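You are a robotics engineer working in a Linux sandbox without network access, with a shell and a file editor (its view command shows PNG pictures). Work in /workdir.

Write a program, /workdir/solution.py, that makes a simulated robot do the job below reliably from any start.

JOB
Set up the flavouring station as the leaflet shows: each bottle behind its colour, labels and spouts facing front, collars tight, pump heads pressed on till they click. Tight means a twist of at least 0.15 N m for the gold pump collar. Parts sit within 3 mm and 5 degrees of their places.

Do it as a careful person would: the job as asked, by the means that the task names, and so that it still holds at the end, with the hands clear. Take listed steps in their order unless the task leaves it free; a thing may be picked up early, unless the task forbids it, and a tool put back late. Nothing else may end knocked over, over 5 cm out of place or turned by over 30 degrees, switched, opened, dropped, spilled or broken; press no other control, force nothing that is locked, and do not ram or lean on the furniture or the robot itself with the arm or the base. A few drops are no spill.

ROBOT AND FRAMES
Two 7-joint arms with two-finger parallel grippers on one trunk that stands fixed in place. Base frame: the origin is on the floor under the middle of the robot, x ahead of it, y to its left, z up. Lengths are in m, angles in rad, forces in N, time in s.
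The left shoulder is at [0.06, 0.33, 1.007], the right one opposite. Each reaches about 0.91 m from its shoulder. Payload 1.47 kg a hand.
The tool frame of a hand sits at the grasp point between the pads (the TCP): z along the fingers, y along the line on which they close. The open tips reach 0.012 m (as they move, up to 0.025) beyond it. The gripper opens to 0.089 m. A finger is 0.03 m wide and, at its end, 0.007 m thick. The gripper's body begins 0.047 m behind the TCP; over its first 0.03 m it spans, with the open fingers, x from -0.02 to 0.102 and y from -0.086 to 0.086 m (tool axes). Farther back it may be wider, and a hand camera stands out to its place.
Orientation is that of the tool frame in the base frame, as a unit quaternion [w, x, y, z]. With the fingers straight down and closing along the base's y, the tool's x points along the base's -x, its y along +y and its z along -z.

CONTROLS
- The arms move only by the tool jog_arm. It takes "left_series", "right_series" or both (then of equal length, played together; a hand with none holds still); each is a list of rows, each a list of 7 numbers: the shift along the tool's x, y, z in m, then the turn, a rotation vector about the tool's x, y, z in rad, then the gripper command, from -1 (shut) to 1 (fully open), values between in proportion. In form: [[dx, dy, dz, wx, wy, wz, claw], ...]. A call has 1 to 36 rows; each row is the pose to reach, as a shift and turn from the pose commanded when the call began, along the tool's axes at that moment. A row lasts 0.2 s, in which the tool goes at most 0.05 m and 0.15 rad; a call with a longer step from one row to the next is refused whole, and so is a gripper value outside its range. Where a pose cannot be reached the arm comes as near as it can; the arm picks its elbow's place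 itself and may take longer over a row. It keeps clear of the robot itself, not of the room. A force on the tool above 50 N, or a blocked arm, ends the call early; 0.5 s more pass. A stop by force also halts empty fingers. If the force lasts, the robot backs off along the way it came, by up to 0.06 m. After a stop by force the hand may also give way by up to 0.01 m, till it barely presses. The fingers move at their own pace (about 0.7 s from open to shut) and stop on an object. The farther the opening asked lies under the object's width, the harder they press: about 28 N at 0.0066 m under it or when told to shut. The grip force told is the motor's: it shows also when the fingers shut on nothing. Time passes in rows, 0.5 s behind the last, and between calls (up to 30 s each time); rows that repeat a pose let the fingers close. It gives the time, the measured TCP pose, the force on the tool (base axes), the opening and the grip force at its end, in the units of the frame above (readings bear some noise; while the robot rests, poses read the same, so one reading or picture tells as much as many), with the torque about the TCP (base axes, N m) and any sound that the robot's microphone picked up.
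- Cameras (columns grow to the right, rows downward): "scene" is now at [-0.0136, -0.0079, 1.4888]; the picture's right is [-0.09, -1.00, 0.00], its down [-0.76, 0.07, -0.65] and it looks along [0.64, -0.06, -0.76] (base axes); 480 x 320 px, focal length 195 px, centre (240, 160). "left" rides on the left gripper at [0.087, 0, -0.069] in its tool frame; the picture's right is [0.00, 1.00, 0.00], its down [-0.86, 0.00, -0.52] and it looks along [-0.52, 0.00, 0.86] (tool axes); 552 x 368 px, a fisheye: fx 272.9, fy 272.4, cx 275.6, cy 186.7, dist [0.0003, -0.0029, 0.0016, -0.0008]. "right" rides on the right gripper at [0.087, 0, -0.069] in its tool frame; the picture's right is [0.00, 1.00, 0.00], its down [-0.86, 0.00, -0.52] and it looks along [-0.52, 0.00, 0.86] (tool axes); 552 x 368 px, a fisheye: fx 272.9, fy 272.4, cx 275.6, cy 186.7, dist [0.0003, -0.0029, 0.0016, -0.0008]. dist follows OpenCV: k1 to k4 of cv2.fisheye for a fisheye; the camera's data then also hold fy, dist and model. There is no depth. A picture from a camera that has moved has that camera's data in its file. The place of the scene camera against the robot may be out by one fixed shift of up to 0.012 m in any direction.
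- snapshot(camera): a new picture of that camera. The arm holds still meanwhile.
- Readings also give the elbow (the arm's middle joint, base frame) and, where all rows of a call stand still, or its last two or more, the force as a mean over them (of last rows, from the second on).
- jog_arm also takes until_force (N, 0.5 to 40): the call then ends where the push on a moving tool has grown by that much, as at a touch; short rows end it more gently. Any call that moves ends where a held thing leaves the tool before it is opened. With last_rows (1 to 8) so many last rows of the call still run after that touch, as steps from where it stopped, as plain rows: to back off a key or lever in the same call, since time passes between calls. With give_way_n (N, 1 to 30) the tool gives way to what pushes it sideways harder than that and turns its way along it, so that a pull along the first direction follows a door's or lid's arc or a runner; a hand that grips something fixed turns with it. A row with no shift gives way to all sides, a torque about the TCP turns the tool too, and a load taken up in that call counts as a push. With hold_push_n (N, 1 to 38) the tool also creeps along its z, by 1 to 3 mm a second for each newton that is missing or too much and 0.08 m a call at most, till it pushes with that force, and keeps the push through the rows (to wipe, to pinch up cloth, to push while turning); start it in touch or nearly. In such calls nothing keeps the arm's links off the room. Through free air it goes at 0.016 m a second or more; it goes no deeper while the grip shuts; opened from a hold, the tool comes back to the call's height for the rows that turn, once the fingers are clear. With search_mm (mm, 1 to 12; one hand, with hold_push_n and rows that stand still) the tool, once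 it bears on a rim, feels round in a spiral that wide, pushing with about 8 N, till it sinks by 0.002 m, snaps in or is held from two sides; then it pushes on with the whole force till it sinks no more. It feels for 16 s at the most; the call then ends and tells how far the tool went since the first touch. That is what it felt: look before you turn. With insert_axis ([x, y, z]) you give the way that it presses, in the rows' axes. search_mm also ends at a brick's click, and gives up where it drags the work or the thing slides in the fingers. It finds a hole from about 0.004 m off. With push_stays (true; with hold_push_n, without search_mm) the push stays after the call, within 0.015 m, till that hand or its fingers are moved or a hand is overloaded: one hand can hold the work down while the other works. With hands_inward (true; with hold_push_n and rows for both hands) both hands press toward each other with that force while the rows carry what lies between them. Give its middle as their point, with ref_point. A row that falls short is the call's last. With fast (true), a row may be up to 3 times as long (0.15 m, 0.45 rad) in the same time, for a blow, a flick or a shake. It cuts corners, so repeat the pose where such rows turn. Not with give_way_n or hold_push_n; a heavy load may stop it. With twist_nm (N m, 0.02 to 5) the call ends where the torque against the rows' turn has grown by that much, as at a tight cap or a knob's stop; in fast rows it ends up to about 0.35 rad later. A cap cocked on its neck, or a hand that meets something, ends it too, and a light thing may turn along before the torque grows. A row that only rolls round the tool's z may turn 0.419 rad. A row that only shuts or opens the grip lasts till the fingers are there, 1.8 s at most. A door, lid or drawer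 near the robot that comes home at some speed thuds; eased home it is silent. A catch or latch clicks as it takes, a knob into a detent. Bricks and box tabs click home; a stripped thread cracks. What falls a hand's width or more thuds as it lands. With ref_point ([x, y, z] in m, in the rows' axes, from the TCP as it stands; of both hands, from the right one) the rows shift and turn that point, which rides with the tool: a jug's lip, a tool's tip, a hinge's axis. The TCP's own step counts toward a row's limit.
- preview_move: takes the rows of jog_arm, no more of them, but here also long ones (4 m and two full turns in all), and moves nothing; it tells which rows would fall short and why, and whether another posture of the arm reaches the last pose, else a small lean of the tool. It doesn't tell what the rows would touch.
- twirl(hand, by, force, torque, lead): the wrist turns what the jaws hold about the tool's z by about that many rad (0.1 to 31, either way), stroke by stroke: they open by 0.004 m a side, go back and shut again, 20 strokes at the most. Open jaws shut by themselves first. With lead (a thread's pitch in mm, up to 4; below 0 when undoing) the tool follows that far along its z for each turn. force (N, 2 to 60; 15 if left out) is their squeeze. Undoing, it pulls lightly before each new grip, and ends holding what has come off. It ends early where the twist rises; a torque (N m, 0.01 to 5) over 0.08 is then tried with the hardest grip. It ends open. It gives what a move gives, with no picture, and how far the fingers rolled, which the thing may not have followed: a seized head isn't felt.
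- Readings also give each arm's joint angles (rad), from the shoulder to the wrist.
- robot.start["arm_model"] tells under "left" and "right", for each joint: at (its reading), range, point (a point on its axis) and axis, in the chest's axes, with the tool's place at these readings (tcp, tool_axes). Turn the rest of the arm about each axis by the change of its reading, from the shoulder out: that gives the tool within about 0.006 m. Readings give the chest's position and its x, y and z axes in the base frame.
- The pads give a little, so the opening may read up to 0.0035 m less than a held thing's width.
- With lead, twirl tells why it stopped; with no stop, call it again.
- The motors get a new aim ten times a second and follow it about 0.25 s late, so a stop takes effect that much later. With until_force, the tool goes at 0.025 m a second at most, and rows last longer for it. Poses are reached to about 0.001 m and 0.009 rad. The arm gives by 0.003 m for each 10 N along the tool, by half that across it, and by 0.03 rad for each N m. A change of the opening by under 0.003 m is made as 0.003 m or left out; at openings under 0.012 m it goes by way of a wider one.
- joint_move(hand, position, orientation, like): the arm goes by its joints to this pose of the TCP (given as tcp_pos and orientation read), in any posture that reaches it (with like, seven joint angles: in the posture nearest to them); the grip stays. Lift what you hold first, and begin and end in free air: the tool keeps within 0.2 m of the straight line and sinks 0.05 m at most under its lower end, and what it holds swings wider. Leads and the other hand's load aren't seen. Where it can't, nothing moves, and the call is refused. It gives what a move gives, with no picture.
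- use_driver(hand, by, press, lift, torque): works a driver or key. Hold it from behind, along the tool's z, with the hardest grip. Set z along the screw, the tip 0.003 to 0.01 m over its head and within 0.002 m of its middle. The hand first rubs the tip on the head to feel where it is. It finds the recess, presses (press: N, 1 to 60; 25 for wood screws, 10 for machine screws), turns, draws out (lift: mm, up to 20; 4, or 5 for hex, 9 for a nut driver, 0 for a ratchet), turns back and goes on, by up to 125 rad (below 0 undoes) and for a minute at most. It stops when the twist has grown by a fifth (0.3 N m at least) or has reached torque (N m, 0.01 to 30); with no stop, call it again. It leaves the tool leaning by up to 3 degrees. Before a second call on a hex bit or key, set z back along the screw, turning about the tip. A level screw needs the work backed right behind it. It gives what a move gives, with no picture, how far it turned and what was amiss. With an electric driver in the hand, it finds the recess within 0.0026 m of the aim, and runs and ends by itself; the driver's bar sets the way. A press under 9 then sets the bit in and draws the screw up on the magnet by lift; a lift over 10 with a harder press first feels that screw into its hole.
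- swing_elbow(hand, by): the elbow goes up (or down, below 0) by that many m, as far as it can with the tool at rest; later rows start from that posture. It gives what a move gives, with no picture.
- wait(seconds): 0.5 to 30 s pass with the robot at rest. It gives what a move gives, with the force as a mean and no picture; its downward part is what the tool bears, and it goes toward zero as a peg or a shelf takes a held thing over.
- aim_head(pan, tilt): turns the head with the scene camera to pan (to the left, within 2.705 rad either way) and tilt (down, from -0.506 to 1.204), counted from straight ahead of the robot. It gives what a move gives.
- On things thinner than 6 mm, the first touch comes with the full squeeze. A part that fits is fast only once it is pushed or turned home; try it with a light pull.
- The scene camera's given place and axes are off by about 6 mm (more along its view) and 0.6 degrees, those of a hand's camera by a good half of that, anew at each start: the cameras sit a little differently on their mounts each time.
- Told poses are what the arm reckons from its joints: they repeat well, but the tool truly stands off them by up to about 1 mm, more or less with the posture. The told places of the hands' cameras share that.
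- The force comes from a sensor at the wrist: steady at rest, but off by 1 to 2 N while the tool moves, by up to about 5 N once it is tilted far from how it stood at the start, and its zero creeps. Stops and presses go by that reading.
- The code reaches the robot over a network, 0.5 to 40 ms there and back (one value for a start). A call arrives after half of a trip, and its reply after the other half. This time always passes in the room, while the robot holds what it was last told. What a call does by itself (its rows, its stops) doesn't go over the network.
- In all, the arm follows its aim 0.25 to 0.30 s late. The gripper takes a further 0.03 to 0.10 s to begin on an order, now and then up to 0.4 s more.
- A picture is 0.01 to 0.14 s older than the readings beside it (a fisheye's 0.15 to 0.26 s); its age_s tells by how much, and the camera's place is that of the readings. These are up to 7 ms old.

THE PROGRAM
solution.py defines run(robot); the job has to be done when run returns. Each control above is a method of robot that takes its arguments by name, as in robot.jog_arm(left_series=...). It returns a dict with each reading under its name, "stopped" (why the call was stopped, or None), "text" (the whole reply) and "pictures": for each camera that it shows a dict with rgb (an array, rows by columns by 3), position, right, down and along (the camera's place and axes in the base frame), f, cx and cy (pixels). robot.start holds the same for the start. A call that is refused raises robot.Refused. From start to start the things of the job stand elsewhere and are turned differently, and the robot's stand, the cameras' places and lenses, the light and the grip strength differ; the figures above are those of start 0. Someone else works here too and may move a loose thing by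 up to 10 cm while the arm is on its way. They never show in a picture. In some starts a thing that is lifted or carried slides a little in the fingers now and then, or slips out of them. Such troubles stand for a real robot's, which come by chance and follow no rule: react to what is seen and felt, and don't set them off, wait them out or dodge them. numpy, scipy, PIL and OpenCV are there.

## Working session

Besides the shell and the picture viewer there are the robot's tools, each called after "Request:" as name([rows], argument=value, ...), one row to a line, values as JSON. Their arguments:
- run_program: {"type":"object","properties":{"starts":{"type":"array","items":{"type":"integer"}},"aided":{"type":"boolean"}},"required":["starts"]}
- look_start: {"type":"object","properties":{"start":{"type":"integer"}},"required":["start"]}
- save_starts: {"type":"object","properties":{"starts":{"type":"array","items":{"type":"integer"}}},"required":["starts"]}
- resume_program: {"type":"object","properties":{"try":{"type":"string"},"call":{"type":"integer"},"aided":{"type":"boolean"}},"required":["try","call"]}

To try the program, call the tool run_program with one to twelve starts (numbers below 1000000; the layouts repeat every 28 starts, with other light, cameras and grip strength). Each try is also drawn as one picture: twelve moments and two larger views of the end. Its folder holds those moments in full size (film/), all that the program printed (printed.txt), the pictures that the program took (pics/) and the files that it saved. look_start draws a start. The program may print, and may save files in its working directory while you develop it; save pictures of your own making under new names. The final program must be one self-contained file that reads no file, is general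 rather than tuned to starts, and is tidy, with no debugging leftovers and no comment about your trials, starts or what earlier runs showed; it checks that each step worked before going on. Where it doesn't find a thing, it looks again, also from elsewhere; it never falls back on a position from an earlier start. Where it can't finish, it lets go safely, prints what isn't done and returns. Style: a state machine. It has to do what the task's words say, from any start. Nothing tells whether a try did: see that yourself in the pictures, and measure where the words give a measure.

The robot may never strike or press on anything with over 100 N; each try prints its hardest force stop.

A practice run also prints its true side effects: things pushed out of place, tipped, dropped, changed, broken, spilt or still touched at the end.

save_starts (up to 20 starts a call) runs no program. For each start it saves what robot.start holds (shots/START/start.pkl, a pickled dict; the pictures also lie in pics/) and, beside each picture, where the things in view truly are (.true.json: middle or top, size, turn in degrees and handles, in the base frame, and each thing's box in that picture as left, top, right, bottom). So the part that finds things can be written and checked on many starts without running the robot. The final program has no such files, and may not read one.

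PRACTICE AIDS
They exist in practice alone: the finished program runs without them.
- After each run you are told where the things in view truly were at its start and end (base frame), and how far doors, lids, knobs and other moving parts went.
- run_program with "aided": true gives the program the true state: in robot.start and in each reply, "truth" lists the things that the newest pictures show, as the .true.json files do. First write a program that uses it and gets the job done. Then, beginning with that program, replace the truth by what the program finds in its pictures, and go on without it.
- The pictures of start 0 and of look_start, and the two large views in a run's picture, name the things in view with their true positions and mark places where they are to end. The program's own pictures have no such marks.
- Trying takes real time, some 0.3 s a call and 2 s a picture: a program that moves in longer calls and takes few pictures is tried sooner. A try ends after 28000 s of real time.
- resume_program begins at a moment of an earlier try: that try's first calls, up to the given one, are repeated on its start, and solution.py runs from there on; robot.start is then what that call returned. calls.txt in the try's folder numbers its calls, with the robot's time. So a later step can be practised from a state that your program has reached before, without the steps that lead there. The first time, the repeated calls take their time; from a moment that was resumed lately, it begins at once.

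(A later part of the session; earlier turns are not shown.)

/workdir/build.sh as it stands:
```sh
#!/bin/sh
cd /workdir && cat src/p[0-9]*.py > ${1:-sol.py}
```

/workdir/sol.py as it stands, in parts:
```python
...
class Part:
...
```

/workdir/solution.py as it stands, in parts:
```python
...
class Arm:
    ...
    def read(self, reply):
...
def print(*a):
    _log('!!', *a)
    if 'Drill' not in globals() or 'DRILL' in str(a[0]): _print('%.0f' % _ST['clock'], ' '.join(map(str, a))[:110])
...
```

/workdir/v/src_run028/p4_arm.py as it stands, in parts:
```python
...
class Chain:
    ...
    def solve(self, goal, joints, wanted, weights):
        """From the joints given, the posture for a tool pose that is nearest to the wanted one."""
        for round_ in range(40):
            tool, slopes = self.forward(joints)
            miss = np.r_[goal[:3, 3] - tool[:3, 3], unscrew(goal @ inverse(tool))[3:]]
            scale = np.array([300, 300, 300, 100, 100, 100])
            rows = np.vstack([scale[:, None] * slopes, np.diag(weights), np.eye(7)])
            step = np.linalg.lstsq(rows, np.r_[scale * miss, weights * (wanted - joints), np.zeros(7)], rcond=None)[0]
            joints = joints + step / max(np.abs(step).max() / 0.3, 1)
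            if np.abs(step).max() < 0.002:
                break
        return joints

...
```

Request:
run_program(starts=[136,137,142,144,146,147,148,149,150,151,152,153])

```text
start 136: the program ran to its end; ended at 1891 s after 1289 calls; force stops 0; side effects: none; picture: runs/028_start136/film.png
truly, at the start (base frame, m): oak syrup stand middle [0.74, 0.005, 0.773], turned -90.0 degrees; square caramel bottle middle [0.712, 0.427, 0.816], turned -94.0 degrees; square mint bottle middle [0.707, 0.351, 0.816], turned -94.0 degrees; square cherry bottle middle [0.702, 0.276, 0.816], turned -94.0 degrees; square blueberry bottle middle [0.698, 0.2, 0.816], turned -94.0 degrees; dip tube pump middle [0.725, -0.195, 0.829], turned -90.0 degrees; dip tube pump middle [0.725, -0.265, 0.829], turned -90.0 degrees; dip tube pump middle [0.725, -0.335, 0.829], turned -90.0 degrees; dip tube pump middle [0.725, -0.405, 0.829], turned -90.0 degrees; black drip pan middle [0.655, -0.3, 0.762], turned -90.0 degrees; steel drip grate middle [0.577, -0.3, 0.773], turned -90.0 degrees; gold pump collar middle [0.64, 0.432, 0.764], turned -94.0 degrees; gold pump collar middle [0.635, 0.356, 0.764], turned -94.0 degrees; gold pump collar middle [0.63, 0.28, 0.764], turned -94.0 degrees; gold pump collar middle [0.626, 0.204, 0.764], turned -94.0 degrees; black pump head middle [0.573, 0.436, 0.765], turned -94.0 degrees
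truly, at the end (base frame, m): oak syrup stand middle [0.74, 0.005, 0.773], turned -90.0 degrees; square caramel bottle middle [0.779, 0.103, 0.824], turned -90.0 degrees; square mint bottle middle [0.778, 0.037, 0.824], turned -90.0 degrees; square cherry bottle middle [0.778, -0.028, 0.824], turned -90.0 degrees; square blueberry bottle middle [0.778, -0.095, 0.824], turned -90.0 degrees; dip tube pump middle [0.779, 0.104, 0.849], turned -58.0 degrees; dip tube pump middle [0.778, 0.037, 0.849], turned -71.0 degrees; dip tube pump middle [0.778, -0.028, 0.849], turned -70.0 degrees; dip tube pump middle [0.777, -0.094, 0.849], turned -65.0 degrees; black drip pan middle [0.708, 0.006, 0.77], turned -90.0 degrees; steel drip grate middle [0.708, 0.007, 0.778], turned -90.0 degrees; gold pump collar middle [0.779, 0.103, 0.882], turned -132.0 degrees; gold pump collar middle [0.778, 0.037, 0.882], turned -125.0 degrees; gold pump collar middle [0.778, -0.028, 0.882], turned -117.0 degrees; gold pump collar middle [0.778, -0.095, 0.882], turned -106.0 degrees; black pump head middle [0.757, 0.104, 0.925], turned -90.0 degrees
1884 o dz-0.5 yaw 1.1/-0.4 | g dz-0.4 yaw 2.1/0.6 | r dz-0.3 yaw 1.6/0.6 | b dz-0.0 yaw -0.9/0.1
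1884 seen 0.0 0.5 1.0 -0.0
done 18 of 18 clock 1891.0

start 137: the program ran to its end; ended at 1702 s after 1115 calls; force stops 0; side effects: none; picture: runs/028_start137/film.png
truly, at the start (base frame, m): oak syrup stand middle [0.64, 0.005, 0.773], turned -90.0 degrees; square caramel bottle middle [0.598, 0.449, 0.816], turned -88.0 degrees; square mint bottle middle [0.601, 0.373, 0.816], turned -88.0 degrees; square cherry bottle middle [0.604, 0.297, 0.816], turned -88.0 degrees; square blueberry bottle middle [0.607, 0.221, 0.816], turned -88.0 degrees; dip tube pump middle [0.625, -0.195, 0.829], turned -90.0 degrees; dip tube pump middle [0.625, -0.265, 0.829], turned -90.0 degrees; dip tube pump middle [0.625, -0.335, 0.829], turned -90.0 degrees; dip tube pump middle [0.625, -0.405, 0.829], turned -90.0 degrees; black drip pan middle [0.555, -0.3, 0.762], turned -90.0 degrees; steel drip grate middle [0.437, -0.363, 0.769], turned -82.0 degrees; gold pump collar middle [0.526, 0.446, 0.764], turned -88.0 degrees; gold pump collar middle [0.529, 0.37, 0.764], turned -88.0 degrees; gold pump collar middle [0.532, 0.294, 0.764], turned -88.0 degrees; gold pump collar middle [0.535, 0.218, 0.764], turned -88.0 degrees; black pump head middle [0.459, 0.443, 0.765], turned -88.0 degrees
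truly, at the end (base frame, m): oak syrup stand middle [0.64, 0.005, 0.773], turned -90.0 degrees; square caramel bottle middle [0.678, 0.104, 0.824], turned -90.0 degrees; square mint bottle middle [0.678, 0.038, 0.824], turned -91.0 degrees; square cherry bottle middle [0.678, -0.028, 0.824], turned -91.0 degrees; square blueberry bottle middle [0.677, -0.094, 0.824], turned -90.0 degrees; dip tube pump middle [0.678, 0.104, 0.849], turned -71.0 degrees; dip tube pump middle [0.678, 0.037, 0.849], turned -70.0 degrees; dip tube pump middle [0.678, -0.028, 0.849], turned -66.0 degrees; dip tube pump middle [0.677, -0.094, 0.849], turned -62.0 degrees; black drip pan middle [0.607, 0.006, 0.77], turned -90.0 degrees; steel drip grate middle [0.608, 0.006, 0.778], turned -90.0 degrees; gold pump collar middle [0.678, 0.104, 0.882], turned -131.0 degrees; gold pump collar middle [0.678, 0.038, 0.882], turned -127.0 degrees; gold pump collar middle [0.678, -0.028, 0.882], turned -126.0 degrees; gold pump collar middle [0.677, -0.094, 0.882], turned -121.0 degrees; black pump head middle [0.657, 0.104, 0.925], turned -90.0 degrees
1460 locate: the head is not where it was
1695 o dz-0.2 yaw 1.4/-0.6 | g dz-0.0 yaw 0.9/-0.1 | r dz-0.1 yaw -0.6/0.4 | b dz+0.4 yaw 0.4/1.4
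1695 seen 1.5 0.5 0.5 0.5
done 18 of 18 clock 1701.6

start 142: the program ran to its end; ended at 1782 s after 1172 calls; force stops 0; side effects: none; picture: runs/028_start142/film.png
truly, at the start (base frame, m): oak syrup stand middle [0.64, -0.095, 0.773], turned -90.0 degrees; square caramel bottle middle [0.598, 0.353, 0.816], turned -86.0 degrees; square mint bottle middle [0.604, 0.277, 0.816], turned -86.0 degrees; square cherry bottle middle [0.609, 0.201, 0.816], turned -86.0 degrees; square blueberry bottle middle [0.614, 0.125, 0.816], turned -86.0 degrees; dip tube pump middle [0.603, -0.302, 0.829], turned -87.0 degrees; dip tube pump middle [0.607, -0.371, 0.829], turned -87.0 degrees; dip tube pump middle [0.611, -0.441, 0.829], turned -87.0 degrees; dip tube pump middle [0.615, -0.511, 0.829], turned -87.0 degrees; black drip pan middle [0.539, -0.41, 0.762], turned -87.0 degrees; steel drip grate middle [0.461, -0.414, 0.773], turned -87.0 degrees; gold pump collar middle [0.527, 0.348, 0.764], turned -86.0 degrees; gold pump collar middle [0.532, 0.272, 0.764], turned -86.0 degrees; gold pump collar middle [0.537, 0.196, 0.764], turned -86.0 degrees; gold pump collar middle [0.542, 0.12, 0.764], turned -86.0 degrees; black pump head middle [0.459, 0.343, 0.765], turned -86.0 degrees
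truly, at the end (base frame, m): oak syrup stand middle [0.639, -0.095, 0.773], turned -90.0 degrees; square caramel bottle middle [0.678, 0.004, 0.824], turned -91.0 degrees; square mint bottle middle [0.677, -0.062, 0.824], turned -91.0 degrees; square cherry bottle middle [0.678, -0.128, 0.824], turned -91.0 degrees; square blueberry bottle middle [0.677, -0.194, 0.824], turned -91.0 degrees; dip tube pump middle [0.678, 0.004, 0.849], turned -64.0 degrees; dip tube pump middle [0.677, -0.062, 0.849], turned -58.0 degrees; dip tube pump middle [0.678, -0.128, 0.849], turned -59.0 degrees; dip tube pump middle [0.678, -0.195, 0.849], turned -59.0 degrees; black drip pan middle [0.607, -0.094, 0.77], turned -90.0 degrees; steel drip grate middle [0.606, -0.093, 0.778], turned -90.0 degrees; gold pump collar middle [0.678, 0.004, 0.882], turned -126.0 degrees; gold pump collar middle [0.677, -0.062, 0.882], turned -130.0 degrees; gold pump collar middle [0.678, -0.128, 0.882], turned -125.0 degrees; gold pump collar middle [0.677, -0.194, 0.882], turned -133.0 degrees; black pump head middle [0.656, 0.005, 0.925], turned -91.0 degrees
1775 o dz-0.5 yaw 0.4/-1.1 | g dz-0.1 yaw 0.4/0.9 | r dz+0.1 yaw -2.1/-0.6 | b dz+0.4 yaw -1.1/1.4
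1775 seen -0.5 -1.0 1.5 7.0 -0.5
done 18 of 18 clock 1782.3

start 144: the program ran to its end; ended at 1795 s after 1191 calls; force stops 0; side effects: none; picture: runs/028_start144/film.png
truly, at the start (base frame, m): oak syrup stand middle [0.64, 0.055, 0.773], turned -90.0 degrees; square caramel bottle middle [0.617, 0.474, 0.816], turned -90.0 degrees; square mint bottle middle [0.617, 0.398, 0.816], turned -90.0 degrees; square cherry bottle middle [0.617, 0.322, 0.816], turned -90.0 degrees; square blueberry bottle middle [0.617, 0.246, 0.816], turned -90.0 degrees; dip tube pump middle [0.625, -0.145, 0.829], turned -90.0 degrees; dip tube pump middle [0.625, -0.215, 0.829], turned -90.0 degrees; dip tube pump middle [0.625, -0.285, 0.829], turned -90.0 degrees; dip tube pump middle [0.625, -0.355, 0.829], turned -90.0 degrees; black drip pan middle [0.555, -0.25, 0.762], turned -90.0 degrees; steel drip grate middle [0.477, -0.25, 0.773], turned -90.0 degrees; gold pump collar middle [0.545, 0.474, 0.764], turned -90.0 degrees; gold pump collar middle [0.545, 0.398, 0.764], turned -90.0 degrees; gold pump collar middle [0.545, 0.322, 0.764], turned -90.0 degrees; gold pump collar middle [0.545, 0.246, 0.764], turned -90.0 degrees; black pump head middle [0.478, 0.474, 0.765], turned -90.0 degrees
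truly, at the end (base frame, m): oak syrup stand middle [0.64, 0.055, 0.773], turned -90.0 degrees; square caramel bottle middle [0.678, 0.154, 0.824], turned -90.0 degrees; square mint bottle middle [0.678, 0.088, 0.824], turned -90.0 degrees; square cherry bottle middle [0.678, 0.021, 0.824], turned -90.0 degrees; square blueberry bottle middle [0.677, -0.045, 0.824], turned -90.0 degrees; dip tube pump middle [0.678, 0.154, 0.849], turned -67.0 degrees; dip tube pump middle [0.678, 0.087, 0.849], turned -66.0 degrees; dip tube pump middle [0.678, 0.021, 0.849], turned -67.0 degrees; dip tube pump middle [0.677, -0.045, 0.849], turned -62.0 degrees; black drip pan middle [0.607, 0.056, 0.77], turned -90.0 degrees; steel drip grate middle [0.606, 0.057, 0.778], turned -90.0 degrees; gold pump collar middle [0.678, 0.154, 0.882], turned -129.0 degrees; gold pump collar middle [0.678, 0.088, 0.882], turned -131.0 degrees; gold pump collar middle [0.678, 0.021, 0.882], turned -124.0 degrees; gold pump collar middle [0.677, -0.045, 0.882], turned -129.0 degrees; black pump head middle [0.657, 0.154, 0.925], turned -91.0 degrees
416 grasp: the left hand was stopped: stopped in row 6 (left hand): the held thing left the tool; the commanded po
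1789 o dz+0.4 yaw 0.5/-3.0 | g dz+0.5 yaw -0.5/-1.0 | r dz+0.7 yaw 3.5/1.5 | b dz+0.7 yaw 0.5/0.5
1789 seen 0.5 2.5 -0.5 -0.5
done 18 of 18 clock 1795.2

start 146: the program ran to its end; ended at 1877 s after 1252 calls; force stops 0; side effects: none; picture: runs/028_start146/film.png
truly, at the start (base frame, m): oak syrup stand middle [0.74, 0.055, 0.773], turned -90.0 degrees; square caramel bottle middle [0.717, 0.474, 0.816], turned -90.0 degrees; square mint bottle middle [0.717, 0.398, 0.816], turned -90.0 degrees; square cherry bottle middle [0.717, 0.322, 0.816], turned -90.0 degrees; square blueberry bottle middle [0.717, 0.246, 0.816], turned -90.0 degrees; dip tube pump middle [0.716, -0.172, 0.829], turned -92.0 degrees; dip tube pump middle [0.714, -0.242, 0.829], turned -92.0 degrees; dip tube pump middle [0.711, -0.312, 0.829], turned -92.0 degrees; dip tube pump middle [0.708, -0.382, 0.829], turned -92.0 degrees; black drip pan middle [0.642, -0.274, 0.762], turned -92.0 degrees; steel drip grate middle [0.564, -0.271, 0.773], turned -92.0 degrees; gold pump collar middle [0.645, 0.474, 0.764], turned -90.0 degrees; gold pump collar middle [0.645, 0.398, 0.764], turned -90.0 degrees; gold pump collar middle [0.645, 0.322, 0.764], turned -90.0 degrees; gold pump collar middle [0.645, 0.246, 0.764], turned -90.0 degrees; black pump head middle [0.578, 0.474, 0.765], turned -90.0 degrees
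truly, at the end (base frame, m): oak syrup stand middle [0.74, 0.055, 0.773], turned -90.0 degrees; square caramel bottle middle [0.778, 0.153, 0.824], turned -90.0 degrees; square mint bottle middle [0.778, 0.087, 0.824], turned -90.0 degrees; square cherry bottle middle [0.778, 0.021, 0.824], turned -90.0 degrees; square blueberry bottle middle [0.778, -0.044, 0.824], turned -91.0 degrees; dip tube pump middle [0.779, 0.153, 0.849], turned -68.0 degrees; dip tube pump middle [0.778, 0.088, 0.849], turned -73.0 degrees; dip tube pump middle [0.778, 0.021, 0.849], turned -69.0 degrees; dip tube pump middle [0.778, -0.044, 0.849], turned -69.0 degrees; black drip pan middle [0.707, 0.056, 0.77], turned -90.0 degrees; steel drip grate middle [0.706, 0.057, 0.778], turned -90.0 degrees; gold pump collar middle [0.778, 0.153, 0.882], turned -127.0 degrees; gold pump collar middle [0.778, 0.087, 0.882], turned -126.0 degrees; gold pump collar middle [0.778, 0.021, 0.882], turned -124.0 degrees; gold pump collar middle [0.778, -0.044, 0.882], turned -105.0 degrees; black pump head middle [0.757, 0.153, 0.925], turned -90.0 degrees
1870 o dz-0.2 yaw 0.9/-0.6 | g dz+0.2 yaw 1.9/0.9 | r dz+0.4 yaw 1.4/-0.6 | b dz+0.6 yaw -0.1/-0.1
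1870 seen -0.0 -0.0 1.5 0.0
done 18 of 18 clock 1876.7

start 147: the program ran to its end; ended at 1991 s after 1352 calls; force stops 0; side effects: none; picture: runs/028_start147/film.png
truly, at the start (base frame, m): oak syrup stand middle [0.74, 0.005, 0.773], turned -90.0 degrees; square caramel bottle middle [0.714, 0.423, 0.816], turned -92.0 degrees; square mint bottle middle [0.712, 0.347, 0.816], turned -92.0 degrees; square cherry bottle middle [0.709, 0.272, 0.816], turned -92.0 degrees; square blueberry bottle middle [0.706, 0.196, 0.816], turned -92.0 degrees; dip tube pump middle [0.725, -0.195, 0.829], turned -90.0 degrees; dip tube pump middle [0.725, -0.265, 0.829], turned -90.0 degrees; dip tube pump middle [0.725, -0.335, 0.829], turned -90.0 degrees; dip tube pump middle [0.725, -0.405, 0.829], turned -90.0 degrees; black drip pan middle [0.655, -0.3, 0.762], turned -90.0 degrees; steel drip grate middle [0.538, -0.224, 0.768], turned 85.0 degrees; gold pump collar middle [0.642, 0.426, 0.764], turned -92.0 degrees; gold pump collar middle [0.64, 0.35, 0.764], turned -92.0 degrees; gold pump collar middle [0.637, 0.274, 0.764], turned -92.0 degrees; gold pump collar middle [0.634, 0.198, 0.764], turned -92.0 degrees; black pump head middle [0.575, 0.428, 0.765], turned -92.0 degrees
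truly, at the end (base frame, m): oak syrup stand middle [0.74, 0.005, 0.773], turned -90.0 degrees; square caramel bottle middle [0.778, 0.103, 0.824], turned -90.0 degrees; square mint bottle middle [0.778, 0.037, 0.824], turned -90.0 degrees; square cherry bottle middle [0.778, -0.028, 0.824], turned -91.0 degrees; square blueberry bottle middle [0.778, -0.095, 0.824], turned -91.0 degrees; dip tube pump middle [0.777, 0.103, 0.849], turned -67.0 degrees; dip tube pump middle [0.778, 0.037, 0.849], turned -72.0 degrees; dip tube pump middle [0.778, -0.028, 0.849], turned -69.0 degrees; dip tube pump middle [0.778, -0.094, 0.849], turned -66.0 degrees; black drip pan middle [0.707, 0.006, 0.77], turned -90.0 degrees; steel drip grate middle [0.707, 0.007, 0.778], turned 90.0 degrees; gold pump collar middle [0.778, 0.103, 0.882], turned -132.0 degrees; gold pump collar middle [0.778, 0.037, 0.882], turned -120.0 degrees; gold pump collar middle [0.778, -0.028, 0.882], turned -114.0 degrees; gold pump collar middle [0.778, -0.095, 0.882], turned -108.0 degrees; black pump head middle [0.756, 0.103, 0.926], turned -90.0 degrees
1984 o dz+0.6 yaw 1.5/-0.5 | g dz-0.1 yaw 2.0/1.0 | r dz+0.3 yaw -0.5/0.5 | b dz+0.3 yaw 0.5/1.0
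1984 seen 0.5 4.0 0.5 1.5 0.5
done 18 of 18 clock 1991.0

start 148: the program ran to its end; ended at 1656 s after 1079 calls; force stops 0; side effects: none; picture: runs/028_start148/film.png
truly, at the start (base frame, m): oak syrup stand middle [0.64, 0.005, 0.773], turned -90.0 degrees; square caramel bottle middle [0.615, 0.432, 0.816], turned -91.0 degrees; square mint bottle middle [0.614, 0.356, 0.816], turned -91.0 degrees; square cherry bottle middle [0.612, 0.28, 0.816], turned -91.0 degrees; square blueberry bottle middle [0.611, 0.204, 0.816], turned -91.0 degrees; dip tube pump middle [0.603, -0.204, 0.829], turned -90.0 degrees; dip tube pump middle [0.603, -0.274, 0.829], turned -90.0 degrees; dip tube pump middle [0.602, -0.344, 0.829], turned -90.0 degrees; dip tube pump middle [0.602, -0.414, 0.829], turned -90.0 degrees; black drip pan middle [0.533, -0.309, 0.762], turned -90.0 degrees; steel drip grate middle [0.455, -0.308, 0.773], turned -90.0 degrees; gold pump collar middle [0.543, 0.433, 0.764], turned -91.0 degrees; gold pump collar middle [0.542, 0.357, 0.764], turned -91.0 degrees; gold pump collar middle [0.54, 0.281, 0.764], turned -91.0 degrees; gold pump collar middle [0.539, 0.205, 0.764], turned -91.0 degrees; black pump head middle [0.476, 0.434, 0.765], turned -91.0 degrees
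truly, at the end (base frame, m): oak syrup stand middle [0.64, 0.005, 0.773], turned -90.0 degrees; square caramel bottle middle [0.678, 0.103, 0.824], turned -90.0 degrees; square mint bottle middle [0.678, 0.037, 0.824], turned -90.0 degrees; square cherry bottle middle [0.678, -0.028, 0.824], turned -91.0 degrees; square blueberry bottle middle [0.677, -0.094, 0.824], turned -91.0 degrees; dip tube pump middle [0.678, 0.104, 0.849], turned -71.0 degrees; dip tube pump middle [0.678, 0.037, 0.849], turned -66.0 degrees; dip tube pump middle [0.678, -0.029, 0.849], turned -67.0 degrees; dip tube pump middle [0.678, -0.094, 0.849], turned -61.0 degrees; black drip pan middle [0.607, 0.006, 0.77], turned -90.0 degrees; steel drip grate middle [0.606, 0.007, 0.778], turned -90.0 degrees; gold pump collar middle [0.678, 0.103, 0.882], turned -128.0 degrees; gold pump collar middle [0.678, 0.037, 0.882], turned -129.0 degrees; gold pump collar middle [0.678, -0.028, 0.882], turned -130.0 degrees; gold pump collar middle [0.677, -0.094, 0.882], turned -123.0 degrees; black pump head middle [0.657, 0.104, 0.925], turned -90.0 degrees
1650 o dz+0.2 yaw 0.9/-0.6 | g dz+0.4 yaw 0.4/-0.1 | r dz+0.4 yaw 0.4/0.9 | b dz+0.6 yaw -2.1/-2.1
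1650 seen -1.5 1.0 -0.0 -0.0
done 18 of 18 clock 1656.4

start 149: the program ran to its end; ended at 1695 s after 1088 calls; force stops 0; side effects: none; picture: runs/028_start149/film.png
truly, at the start (base frame, m): oak syrup stand middle [0.64, 0.055, 0.773], turned -90.0 degrees; square caramel bottle middle [0.602, 0.481, 0.816], turned -88.0 degrees; square mint bottle middle [0.604, 0.405, 0.816], turned -88.0 degrees; square cherry bottle middle [0.606, 0.329, 0.816], turned -88.0 degrees; square blueberry bottle middle [0.609, 0.253, 0.816], turned -88.0 degrees; dip tube pump middle [0.62, -0.161, 0.829], turned -89.0 degrees; dip tube pump middle [0.621, -0.231, 0.829], turned -89.0 degrees; dip tube pump middle [0.623, -0.301, 0.829], turned -89.0 degrees; dip tube pump middle [0.624, -0.371, 0.829], turned -89.0 degrees; black drip pan middle [0.552, -0.267, 0.762], turned -89.0 degrees; steel drip grate middle [0.474, -0.268, 0.773], turned -89.0 degrees; gold pump collar middle [0.53, 0.479, 0.764], turned -88.0 degrees; gold pump collar middle [0.532, 0.403, 0.764], turned -88.0 degrees; gold pump collar middle [0.534, 0.327, 0.764], turned -88.0 degrees; gold pump collar middle [0.537, 0.251, 0.764], turned -88.0 degrees; black pump head middle [0.462, 0.477, 0.765], turned -88.0 degrees
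truly, at the end (base frame, m): oak syrup stand middle [0.64, 0.055, 0.773], turned -90.0 degrees; square caramel bottle middle [0.678, 0.154, 0.824], turned -91.0 degrees; square mint bottle middle [0.678, 0.088, 0.824], turned -91.0 degrees; square cherry bottle middle [0.678, 0.022, 0.824], turned -91.0 degrees; square blueberry bottle middle [0.678, -0.044, 0.824], turned -91.0 degrees; dip tube pump middle [0.678, 0.154, 0.849], turned -61.0 degrees; dip tube pump middle [0.678, 0.088, 0.849], turned -69.0 degrees; dip tube pump middle [0.677, 0.022, 0.849], turned -69.0 degrees; dip tube pump middle [0.678, -0.044, 0.849], turned -59.0 degrees; black drip pan middle [0.607, 0.056, 0.77], turned -90.0 degrees; steel drip grate middle [0.606, 0.057, 0.778], turned -90.0 degrees; gold pump collar middle [0.678, 0.154, 0.882], turned -129.0 degrees; gold pump collar middle [0.678, 0.088, 0.882], turned -127.0 degrees; gold pump collar middle [0.678, 0.022, 0.882], turned -123.0 degrees; gold pump collar middle [0.678, -0.044, 0.882], turned -119.0 degrees; black pump head middle [0.657, 0.154, 0.925], turned -90.0 degrees
1689 o dz+0.4 yaw 1.0/-0.5 | g dz+0.7 yaw -0.0/-0.5 | r dz+0.8 yaw 2.5/0.5 | b dz+0.6 yaw 1.0/1.0
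1689 seen 0.5 1.0 0.0 0.0
done 18 of 18 clock 1695.3

start 150: the program ran to its end; ended at 1770 s after 1215 calls; force stops 0; side effects: none; picture: runs/028_start150/film.png
truly, at the start (base frame, m): oak syrup stand middle [0.74, 0.105, 0.773], turned -90.0 degrees; square caramel bottle middle [0.707, 0.548, 0.816], turned -90.0 degrees; square mint bottle middle [0.707, 0.472, 0.816], turned -90.0 degrees; square cherry bottle middle [0.707, 0.396, 0.816], turned -90.0 degrees; square blueberry bottle middle [0.708, 0.32, 0.816], turned -90.0 degrees; dip tube pump middle [0.725, -0.095, 0.829], turned -90.0 degrees; dip tube pump middle [0.725, -0.165, 0.829], turned -90.0 degrees; dip tube pump middle [0.725, -0.235, 0.829], turned -90.0 degrees; dip tube pump middle [0.725, -0.305, 0.829], turned -90.0 degrees; black drip pan middle [0.655, -0.2, 0.762], turned -90.0 degrees; steel drip grate middle [0.566, -0.041, 0.774], turned -104.0 degrees; gold pump collar middle [0.635, 0.547, 0.764], turned -90.0 degrees; gold pump collar middle [0.635, 0.471, 0.764], turned -90.0 degrees; gold pump collar middle [0.635, 0.395, 0.764], turned -90.0 degrees; gold pump collar middle [0.636, 0.319, 0.764], turned -90.0 degrees; black pump head middle [0.567, 0.547, 0.765], turned -90.0 degrees
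truly, at the end (base frame, m): oak syrup stand middle [0.74, 0.105, 0.773], turned -90.0 degrees; square caramel bottle middle [0.778, 0.203, 0.824], turned -90.0 degrees; square mint bottle middle [0.778, 0.137, 0.824], turned -90.0 degrees; square cherry bottle middle [0.778, 0.071, 0.824], turned -91.0 degrees; square blueberry bottle middle [0.778, 0.005, 0.824], turned -90.0 degrees; dip tube pump middle [0.778, 0.203, 0.849], turned -67.0 degrees; dip tube pump middle [0.778, 0.137, 0.849], turned -67.0 degrees; dip tube pump middle [0.777, 0.072, 0.849], turned -70.0 degrees; dip tube pump middle [0.778, 0.006, 0.849], turned -67.0 degrees; black drip pan middle [0.707, 0.106, 0.77], turned -90.0 degrees; steel drip grate middle [0.707, 0.107, 0.778], turned -90.0 degrees; gold pump collar middle [0.778, 0.203, 0.882], turned -127.0 degrees; gold pump collar middle [0.778, 0.137, 0.882], turned -128.0 degrees; gold pump collar middle [0.778, 0.071, 0.882], turned -123.0 degrees; gold pump collar middle [0.778, 0.005, 0.882], turned -120.0 degrees; black pump head middle [0.757, 0.203, 0.925], turned -90.0 degrees
1763 o dz+0.8 yaw 0.6/-0.9 | g dz+0.6 yaw 0.6/0.1 | r dz+0.7 yaw 1.1/-0.4 | b dz+0.9 yaw 2.6/0.1
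1763 seen -0.0 -0.0 0.5 -0.5
done 18 of 18 clock 1769.6

start 151: the program ran to its end; ended at 1768 s after 1159 calls; force stops 0; side effects: none; picture: runs/028_start151/film.png
truly, at the start (base frame, m): oak syrup stand middle [0.69, -0.045, 0.773], turned -90.0 degrees; square caramel bottle middle [0.646, 0.389, 0.816], turned -87.0 degrees; square mint bottle middle [0.651, 0.314, 0.816], turned -87.0 degrees; square cherry bottle middle [0.655, 0.238, 0.816], turned -87.0 degrees; square blueberry bottle middle [0.659, 0.162, 0.816], turned -87.0 degrees; dip tube pump middle [0.675, -0.245, 0.829], turned -90.0 degrees; dip tube pump middle [0.675, -0.315, 0.829], turned -90.0 degrees; dip tube pump middle [0.675, -0.385, 0.829], turned -90.0 degrees; dip tube pump middle [0.675, -0.455, 0.829], turned -90.0 degrees; black drip pan middle [0.605, -0.35, 0.762], turned -90.0 degrees; steel drip grate middle [0.527, -0.35, 0.773], turned -90.0 degrees; gold pump collar middle [0.574, 0.386, 0.764], turned -87.0 degrees; gold pump collar middle [0.579, 0.31, 0.764], turned -87.0 degrees; gold pump collar middle [0.583, 0.234, 0.764], turned -87.0 degrees; gold pump collar middle [0.587, 0.158, 0.764], turned -87.0 degrees; black pump head middle [0.507, 0.382, 0.765], turned -87.0 degrees
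truly, at the end (base frame, m): oak syrup stand middle [0.69, -0.045, 0.773], turned -90.0 degrees; square caramel bottle middle [0.728, 0.054, 0.824], turned -92.0 degrees; square mint bottle middle [0.728, -0.012, 0.824], turned -91.0 degrees; square cherry bottle middle [0.728, -0.078, 0.824], turned -91.0 degrees; square blueberry bottle middle [0.728, -0.143, 0.824], turned -90.0 degrees; dip tube pump middle [0.728, 0.054, 0.849], turned -63.0 degrees; dip tube pump middle [0.729, -0.012, 0.849], turned -64.0 degrees; dip tube pump middle [0.728, -0.078, 0.849], turned -65.0 degrees; dip tube pump middle [0.728, -0.143, 0.849], turned -66.0 degrees; black drip pan middle [0.657, -0.044, 0.77], turned -90.0 degrees; steel drip grate middle [0.656, -0.043, 0.778], turned -90.0 degrees; gold pump collar middle [0.728, 0.054, 0.882], turned -120.0 degrees; gold pump collar middle [0.728, -0.012, 0.882], turned -114.0 degrees; gold pump collar middle [0.728, -0.078, 0.882], turned -103.0 degrees; gold pump collar middle [0.728, -0.143, 0.882], turned -125.0 degrees; black pump head middle [0.706, 0.054, 0.926], turned -90.0 degrees
1762 o dz-0.0 yaw 2.1/-0.9 | g dz-0.2 yaw 0.6/0.6 | r dz-0.3 yaw 0.6/1.1 | b dz-0.1 yaw -0.4/-0.4
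1762 seen -0.5 1.0 0.5 4.0 0.5
done 18 of 18 clock 1767.8

start 152: the program ran to its end; ended at 1907 s after 1250 calls; force stops 0; side effects: none; picture: runs/028_start152/film.png
truly, at the start (base frame, m): oak syrup stand middle [0.74, 0.105, 0.773], turned -90.0 degrees; square caramel bottle middle [0.711, 0.528, 0.816], turned -89.0 degrees; square mint bottle middle [0.712, 0.452, 0.816], turned -89.0 degrees; square cherry bottle middle [0.713, 0.376, 0.816], turned -89.0 degrees; square blueberry bottle middle [0.714, 0.3, 0.816], turned -89.0 degrees; dip tube pump middle [0.718, -0.144, 0.829], turned -90.0 degrees; dip tube pump middle [0.718, -0.214, 0.829], turned -90.0 degrees; dip tube pump middle [0.718, -0.284, 0.829], turned -90.0 degrees; dip tube pump middle [0.718, -0.354, 0.829], turned -90.0 degrees; black drip pan middle [0.648, -0.249, 0.762], turned -90.0 degrees; steel drip grate middle [0.537, -0.221, 0.774], turned 80.0 degrees; gold pump collar middle [0.639, 0.527, 0.764], turned -89.0 degrees; gold pump collar middle [0.64, 0.451, 0.764], turned -89.0 degrees; gold pump collar middle [0.641, 0.375, 0.764], turned -89.0 degrees; gold pump collar middle [0.642, 0.299, 0.764], turned -89.0 degrees; black pump head middle [0.571, 0.526, 0.765], turned -89.0 degrees
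truly, at the end (base frame, m): oak syrup stand middle [0.74, 0.105, 0.773], turned -90.0 degrees; square caramel bottle middle [0.778, 0.203, 0.824], turned -90.0 degrees; square mint bottle middle [0.778, 0.137, 0.824], turned -90.0 degrees; square cherry bottle middle [0.778, 0.071, 0.824], turned -90.0 degrees; square blueberry bottle middle [0.778, 0.005, 0.824], turned -90.0 degrees; dip tube pump middle [0.778, 0.204, 0.849], turned -64.0 degrees; dip tube pump middle [0.778, 0.137, 0.849], turned -67.0 degrees; dip tube pump middle [0.778, 0.071, 0.849], turned -66.0 degrees; dip tube pump middle [0.778, 0.006, 0.849], turned -73.0 degrees; black drip pan middle [0.707, 0.106, 0.77], turned -90.0 degrees; steel drip grate middle [0.706, 0.107, 0.778], turned 90.0 degrees; gold pump collar middle [0.778, 0.203, 0.882], turned -127.0 degrees; gold pump collar middle [0.778, 0.137, 0.882], turned -121.0 degrees; gold pump collar middle [0.778, 0.071, 0.882], turned -121.0 degrees; gold pump collar middle [0.778, 0.005, 0.882], turned -110.0 degrees; black pump head middle [0.757, 0.204, 0.925], turned -90.0 degrees
290 grasp: the left hand was stopped: stopped in row 6 (left hand): the held thing left the tool; the commanded po
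1900 o dz+0.8 yaw 0.4/-0.1 | g dz+1.2 yaw -1.1/-0.6 | r dz+1.1 yaw 0.9/-0.6 | b dz+1.5 yaw 1.9/-0.1
1900 seen 0.5 -0.0 -1.0 0.5
done 18 of 18 clock 1907.1

start 153: the program ran to its end; ended at 1911 s after 1302 calls; force stops 0; side effects: none; picture: runs/028_start153/film.png
truly, at the start (base frame, m): oak syrup stand middle [0.732, 0.056, 0.773], turned -90.0 degrees; square caramel bottle middle [0.702, 0.49, 0.816], turned -90.0 degrees; square mint bottle middle [0.702, 0.414, 0.816], turned -90.0 degrees; square cherry bottle middle [0.702, 0.338, 0.816], turned -90.0 degrees; square blueberry bottle middle [0.703, 0.262, 0.816], turned -90.0 degrees; dip tube pump middle [0.725, -0.145, 0.829], turned -90.0 degrees; dip tube pump middle [0.725, -0.215, 0.829], turned -90.0 degrees; dip tube pump middle [0.725, -0.285, 0.829], turned -90.0 degrees; dip tube pump middle [0.725, -0.355, 0.829], turned -90.0 degrees; black drip pan middle [0.655, -0.25, 0.762], turned -90.0 degrees; steel drip grate middle [0.535, -0.151, 0.768], turned 88.0 degrees; gold pump collar middle [0.63, 0.49, 0.764], turned -90.0 degrees; gold pump collar middle [0.63, 0.414, 0.764], turned -90.0 degrees; gold pump collar middle [0.63, 0.338, 0.764], turned -90.0 degrees; gold pump collar middle [0.631, 0.262, 0.764], turned -90.0 degrees; black pump head middle [0.562, 0.49, 0.765], turned -90.0 degrees
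truly, at the end (base frame, m): oak syrup stand middle [0.732, 0.056, 0.773], turned -90.0 degrees; square caramel bottle middle [0.77, 0.155, 0.824], turned -90.0 degrees; square mint bottle middle [0.77, 0.089, 0.824], turned -91.0 degrees; square cherry bottle middle [0.771, 0.023, 0.824], turned -90.0 degrees; square blueberry bottle middle [0.771, -0.043, 0.824], turned -91.0 degrees; dip tube pump middle [0.771, 0.155, 0.849], turned -69.0 degrees; dip tube pump middle [0.77, 0.089, 0.849], turned -68.0 degrees; dip tube pump middle [0.771, 0.023, 0.849], turned -71.0 degrees; dip tube pump middle [0.771, -0.043, 0.849], turned -70.0 degrees; black drip pan middle [0.7, 0.057, 0.77], turned -90.0 degrees; steel drip grate middle [0.699, 0.058, 0.778], turned 90.0 degrees; gold pump collar middle [0.77, 0.155, 0.882], turned -127.0 degrees; gold pump collar middle [0.77, 0.089, 0.882], turned -129.0 degrees; gold pump collar middle [0.771, 0.023, 0.882], turned -117.0 degrees; gold pump collar middle [0.771, -0.043, 0.882], turned -113.0 degrees; black pump head middle [0.749, 0.155, 0.925], turned -90.0 degrees
1178 grasp: the fingers do not hold the collar
1905 o dz-0.1 yaw 2.1/-0.4 | g dz+0.0 yaw 0.1/0.6 | r dz+0.1 yaw 2.1/0.1 | b dz+0.4 yaw 0.1/0.1
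1905 seen -0.0 0.5 0.0 -0.0
done 18 of 18 clock 1910.8
```

```bash
cd /workdir
f(){ grep -B$3 "^  turned" runs/028_start$1/log.txt | awk -v k=$2 'BEGIN{n=1} /^--/{n++;next} n==k' | sed 's/J \[[^]]*\]//; s/  */ /g; s/\(left\|right\) joints allow.*//' | cut -c1-140; }; echo 151 red; f 151 2 12; echo 146 blue; f 146 1 12; echo 142 blue; f 142 1 12; grep -h '^  turned' runs/028_start*/log.txt | awk '{printf "%s ",$2} NR%4==0{print ""}'
```

```text
151 red
 #673 1040.2 jog_ r n=2 [727.2 -79.9 909.3] F [ 0.2 -0.5 -0.5] T 0.09 -0.02 0.04 op 35.2 
 #674 1048.0 jog_ r n=36 {'twist_nm': 0.2} [725.4 -77.4 908.5] F [-0.3 -0.2 2.4] T 0.01 -0.07 0.05 op 35.2 
 #675 1051.1 jog_ r n=15 {'twist_nm': 0.2} [725. -76.6 908.2] F [ 0.7 -0.1 0.5] T 0.03 -0.11 0.01 op 34.8 stopped in row 11 (right hand): th
 #676 1052.3 jog_ r n=3 [725.1 -76.6 908.2] F [ 0.2 0. -0.3] T 0.02 -0.09 0.03 op 34.8 
 #677 1053.0 jog_ r n=1 [725.1 -76.7 908.2] F [-0.6 -0.8 -0.5] T -0.03 -0.10 0.21 op 34.8 
 #678 1054.2 jog_ r n=3 [725.1 -76.6 908.2] F [-0.4 -0.8 -0.7] T -0.04 -0.07 0.16 op 34.8 
 #679 1055.0 jog_ r n=1 [725.1 -76.6 908.2] F [-0.6 -1. -0.6] T 0.00 -0.11 0.29 op 34.8 
 #680 1056.1 jog_ r n=3 [725.1 -76.6 908.2] F [-0.6 -0.7 -0.7] T -0.02 -0.11 0.23 op 34.8 
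 #681 1056.9 jog_ r n=1 [725.1 -76.5 908.2] F [-0.5 -0.7 -0.4] T -0.01 -0.07 0.35 op 34.8 
 #682 1058.1 jog_ r n=3 [725.2 -76.5 908.2] F [-0.4 -0.6 -0.6] T -0.02 -0.07 0.25 op 34.8 
 #683 1058.8 jog_ r n=1 [725.2 -76.5 908.2] F [-1. -1.2 -0.7] T -0.01 -0.09 0.44 op 34.8 
 #684 1060.0 jog_ r n=3 [725.3 -76.5 908.2] F [-0.7 -0.9 -0.8] T -0.03 -0.09 0.31 op 34.8 
 turned 1094
146 blue
 #569 856.0 jog_ r n=2 [772.8 -43.5 907.9] F [ 0.1 -0.2 -1.1] T -0.02 -0.05 0.03 op 48.4 
 #570 859.4 jog_ r n=13 [776. -51.3 908.9] F [ 0.1 0.6 -1. ] T 0.00 0.00 0.00 op 48.4 
 #571 860.5 jog_ r n=3 [776. -51.3 908.9] F [ 0.2 0.7 -1. ] T 0.00 0.00 0.00 op 48.4 
 #572 861.9 jog_ r n=2 [776. -51.2 909.2] F [-0.1 0.5 -0.7] T 0.04 0.00 0.01 op 34.8 
 #573 863.4 jog_ r n=36 {'twist_nm': 0.2} [775. -50.5 909.2] F [0.2 0.4 0.3] T 0.00 0.00 0.02 op 34.8 stopped in row 4 (right hand): the tor
 #574 864.5 jog_ r n=3 [775.1 -50.5 909.2] F [ 0.1 0.2 -0.5] T 0.01 0.01 0.02 op 34.8 
 #575 865.3 jog_ r n=1 [774.9 -50.3 909.2] F [ 0.2 0.3 -0.8] T 0.01 0.00 0.20 op 34.8 
 #576 866.5 jog_ r n=3 [774.9 -50.3 909.2] F [ 0. 0.5 -0.9] T 0.00 0.02 0.17 op 34.8 
 #577 867.2 jog_ r n=1 [774.6 -50.1 909.2] F [-0.2 0.4 -0.7] T -0.03 -0.04 0.29 op 34.8 
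 #578 868.4 jog_ r n=3 [774.6 -50.2 909.2] F [-0.6 0.2 -0.7] T 0.00 -0.03 0.22 op 34.8 
 #579 869.2 jog_ r n=1 [774.7 -50.1 909.2] F [-2.6 -0.5 -0.9] T 0.03 0.04 0.36 op 34.8 
 #580 870.4 jog_ r n=3 [774.8 -50.1 909.2] F [-2.2 -0.2 -0.9] T 0.04 0.07 0.29 op 34.8 
 turned 1088
142 blue
 #549 818.0 jog_ r n=2 [ 675.2 -196.6 908.5] F [0.1 0.1 0.3] T -0.04 0.04 0.00 op 35.7 
 #550 825.8 jog_ r n=36 {'twist_nm': 0.2} [ 675.6 -193.5 908. ] F [ 0.8 -0.1 3.4] T 0.03 0.07 0.00 op 35.7 
 #551 828.5 jog_ r n=15 {'twist_nm': 0.2} [ 676.1 -192.9 908. ] F [1.5 0.1 1.1] T 0.00 -0.03 -0.06 op 35.7 stopped in row 11 (right hand): t
 #552 829.6 jog_ r n=3 [ 676.2 -193. 908. ] F [0.7 0.3 0.5] T 0.00 0.04 -0.05 op 35.7 
 #553 830.4 jog_ r n=1 [ 676.3 -193.2 908. ] F [ 0.3 -0.1 0.7] T -0.05 0.02 -0.02 op 35.7 
 #554 831.5 jog_ r n=3 [ 676.2 -193.1 908. ] F [ 0.3 -0.3 0.5] T -0.08 0.03 -0.04 op 35.7 
 #555 832.3 jog_ r n=1 [ 676.3 -193.1 908. ] F [ 0.2 -0.5 0.6] T -0.04 0.04 0.26 op 35.7 
 #556 833.5 jog_ r n=3 [ 676.3 -193.1 908. ] F [ 0.2 -0.4 0.4] T -0.03 0.06 0.17 op 35.7 
 #557 834.2 jog_ r n=1 [ 676.3 -193.1 908. ] F [ 0. -0.5 0.2] T -0.03 0.06 0.33 op 35.7 
 #558 835.4 jog_ r n=3 [ 676.4 -193.1 908. ] F [-0.1 -0.5 0.2] T -0.03 0.06 0.23 op 35.7 
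 #559 836.2 jog_ r n=1 [ 676.4 -193. 908. ] F [-0.5 -0.6 0.3] T -0.03 0.08 0.38 op 35.7 
 #560 837.3 jog_ r n=3 [ 676.5 -193.1 908. ] F [ 0. -0.3 0.4] T -0.04 0.10 0.24 op 35.7 
 turned 1092
1090 1089 1089 1090 
1089 1090 1090 1090 
1092 1089 1099 1092 
1106 1092 1093 1091 
1088 1094 1095 1092 
1091 1087 1092 1098 
1088 1091 1090 1089 
1089 1099 1089 1092 
1097 1093 1093 1089 
1101 1094 1091 1089 
1088 1090 1088 1090 
1092 1091 1091 1089 
```

View /workdir/runs/028_start151/film.png

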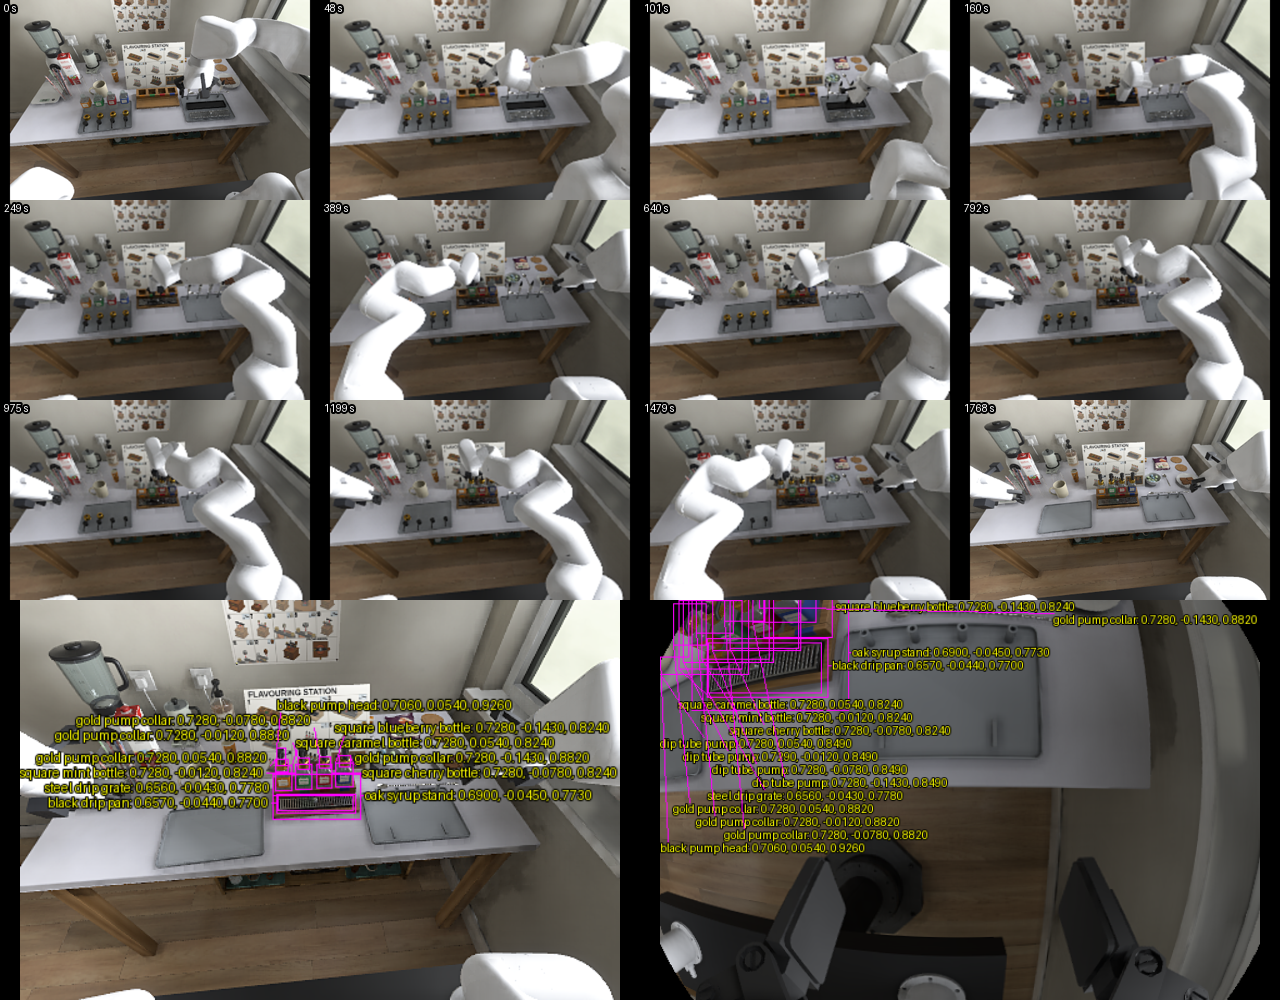

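```bash
cd /workdir && ./build.sh solution.py && python3 - <<'EOF'
import ast,re,collections
s=open('solution.py').read(); t=ast.parse(s)
names=collections.Counter(re.findall(r'[A-Za-z_]\w*',s))
defs=[n.name for n in ast.walk(t) if isinstance(n,(ast.FunctionDef,ast.ClassDef))]
defs+=[x.id for n in t.body if isinstance(n,ast.Assign) for tt in n.targets for x in ast.walk(tt) if isinstance(x,ast.Name)]
defs+=[a.asname or a.name for n in t.body if isinstance(n,(ast.Import,ast.ImportFrom)) for a in n.names]
print('used once:',[d for d in defs if names[d]<2])
for f in ast.walk(t):
    if isinstance(f,ast.FunctionDef):
        loads={n.id for n in ast.walk(f) if isinstance(n,ast.Name) and isinstance(n.ctx,ast.Load)}
        st={n.id for n in ast.walk(f) if isinstance(n,ast.Name) and isinstance(n.ctx,ast.Store)}|{a.arg for a in f.args.args}
        u=st-loads-{'_','self'}
        if u: print(f.name,u)
print(len(s.splitlines()),'lines', 'open(' in s, 'truth' in s, 'pickle' in s)
EOF
grep -n '#' solution.py | cut -c1-150 | sed 's/  */ /g' | head -80; md5sum solution.py
```

```text
used once: []
solve {'round_'}
2054 lines False False False
19:# ---------------------------------------------------------------- poses (4 x 4 matrices)
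88:# ---------------------------------------------------------------- shapes (given in mm)
174:# Every thing has its origin under its middle, z up and, once it is in its place, x pointing away from the robot.
212:# The pairs of points on which the pads can close, however a part lies.
227: patch: tuple # the look, radius and height of the piece that shows it from afar, however it lies
228: width: float # between the pads
229: opening: float # of the fingers as they come and go
230: pinch: tuple # where the pads' lowest corner goes
231: yaws: tuple # of the hand against the part; none for a round part
232: seat: tuple # x and z of its place on the stand
233: mouth: float # how far above its place it can first catch on something
234: home: float # how far above its place it may seem to stop, as it can slide in the fingers
235: approach: tuple # how far before its place the hand stops to look
236: standoff: tuple # how far back and up from the grasp, and at what tilt, the hand looks at it
237: zone: tuple # where, from the stand, it is looked for first
238: sure: float = 0.5 # the share of its edges that a close look must find
239: found: float = 0.74 # and a look at it when it has strayed
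240: leans: tuple = (0,) # by which the hand may lean toward the robot as it takes the part
241: lift: tuple = (0, 0, 25) # the way out of its tray or rack
242: rests: float = 4 # height of its foot over the table as it waits
243: afar: list = None # its shape for the first search
244: detail: list = None # and for telling which way up it lies
245: corner: tuple = None # of a flat part that goes into a recess
311:# ---------------------------------------------------------------- seeing
699:# ---------------------------------------------------------------- moving
704:AWKWARD = np.array([0, 0, 2, 0, 2, 0, 0.5]) # how much each joint's turn from zero spoils a posture
825: self.handicap = 0 # grows with each setback in a step, so that the other arm gets its turn
985:# ---------------------------------------------------------------- planning
991:CLASP_PLAY = 14 # mm by which the fingers open wider than a clasp
1233:# ---------------------------------------------------------------- the job
1239:ZONES = [(-110, 0), (-100, 300), (-100, -300)] # these cover the table before and beside the stand
1240:BENCH = (-140, 0) # a free spot before the stand
1241:LANES = {PUMP: -105, COLLAR: -140, HEAD: -140} # x at which these are carried along before the stand
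1242:PROBES = [(0, 0), (-2.5, 0), (2.5, 0), (0, 2), (0, -2), (-5, 0), (5, 0), (-8, 0), (8, 0)] # mm ahead and aside
1243:SIDE_HOLD = 50 # mm above its place at which fingers that hold a pump by its body meet the bottle
1244:SLIDE = 16 * MM # how far a carried part may slide down in the fingers unnoticed
1246:TIGHT = 0.24 # N m, well above the twist that is asked for
1247:ASKEW = 3 * DEG # a spout that points farther aside is turned
1254: mounted: bool = False # a collar or head that sits on its bottle but is not finished yet
1255: turned: float = 0.0 # how far a collar has been screwed on
1256: clicked: bool = False # a head that has been pressed home
1257: touched: bool = False # so it may no longer stand upright
1272: self.stand = None # the stand's pose, as last seen
1273: self.layout = None # and as first seen
1274: self.loose = [] # parts that have been seen waiting
1275: self.done = [] # steps that are finished
1276: self.part = None # the part being worked on
1277: self.in_hand = None # its pose in the tool frame while it is held
1278: self.grip = None # the tool's pose at the part as it takes it
1279: self.put = None # and as it puts it in its place
1280: self.stroke = None # the angle by which the hand turns a collar at a time
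1281: self.target = None # the pose in which the part is to be let go
1282: self.width = None # between the pads as they hold the part (mm)
1283: self.opening = None # of the fingers as they come and go (mm)
1284: self.home = None # how far above its place it may be let go (mm)
1285: self.refuge = None # the tool's pose at which the part can be set down instead
1286: self.last = None # where a part that is being sought was last
1287: self.setbacks = 0 # in this step
1288: self.balks = 0 # setbacks since a part was last lifted
1289: self.tried = [] # tool poses in which a strayed part has been taken in this step
1304: # -- what is where
1363: # -- getting about
1375: floor = 0.2 # room for the hand to swing round
1391: # -- looking
1405: for yaw in sorted(range(-180, 180, 12), key=abs) if kind is HEAD else [0]: # a spout may point anywhere
1525: # -- states
1907: # -- states that follow a setback
1841dd37f7893b0bda08cfb61ac83d4e  solution.py
```

```bash
cd /workdir && sed -i 's/for round_ in range(40):/for _ in range(40):/' src/p4_arm.py && ./build.sh && ./build.sh solution.py && python3 -c "import solution" && cp -r src v/src_run029 && cp solution.py v/solution_run029.py && md5sum solution.py
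```

```text
7280dd02501333db653c7675cf54a2e6  solution.py
```

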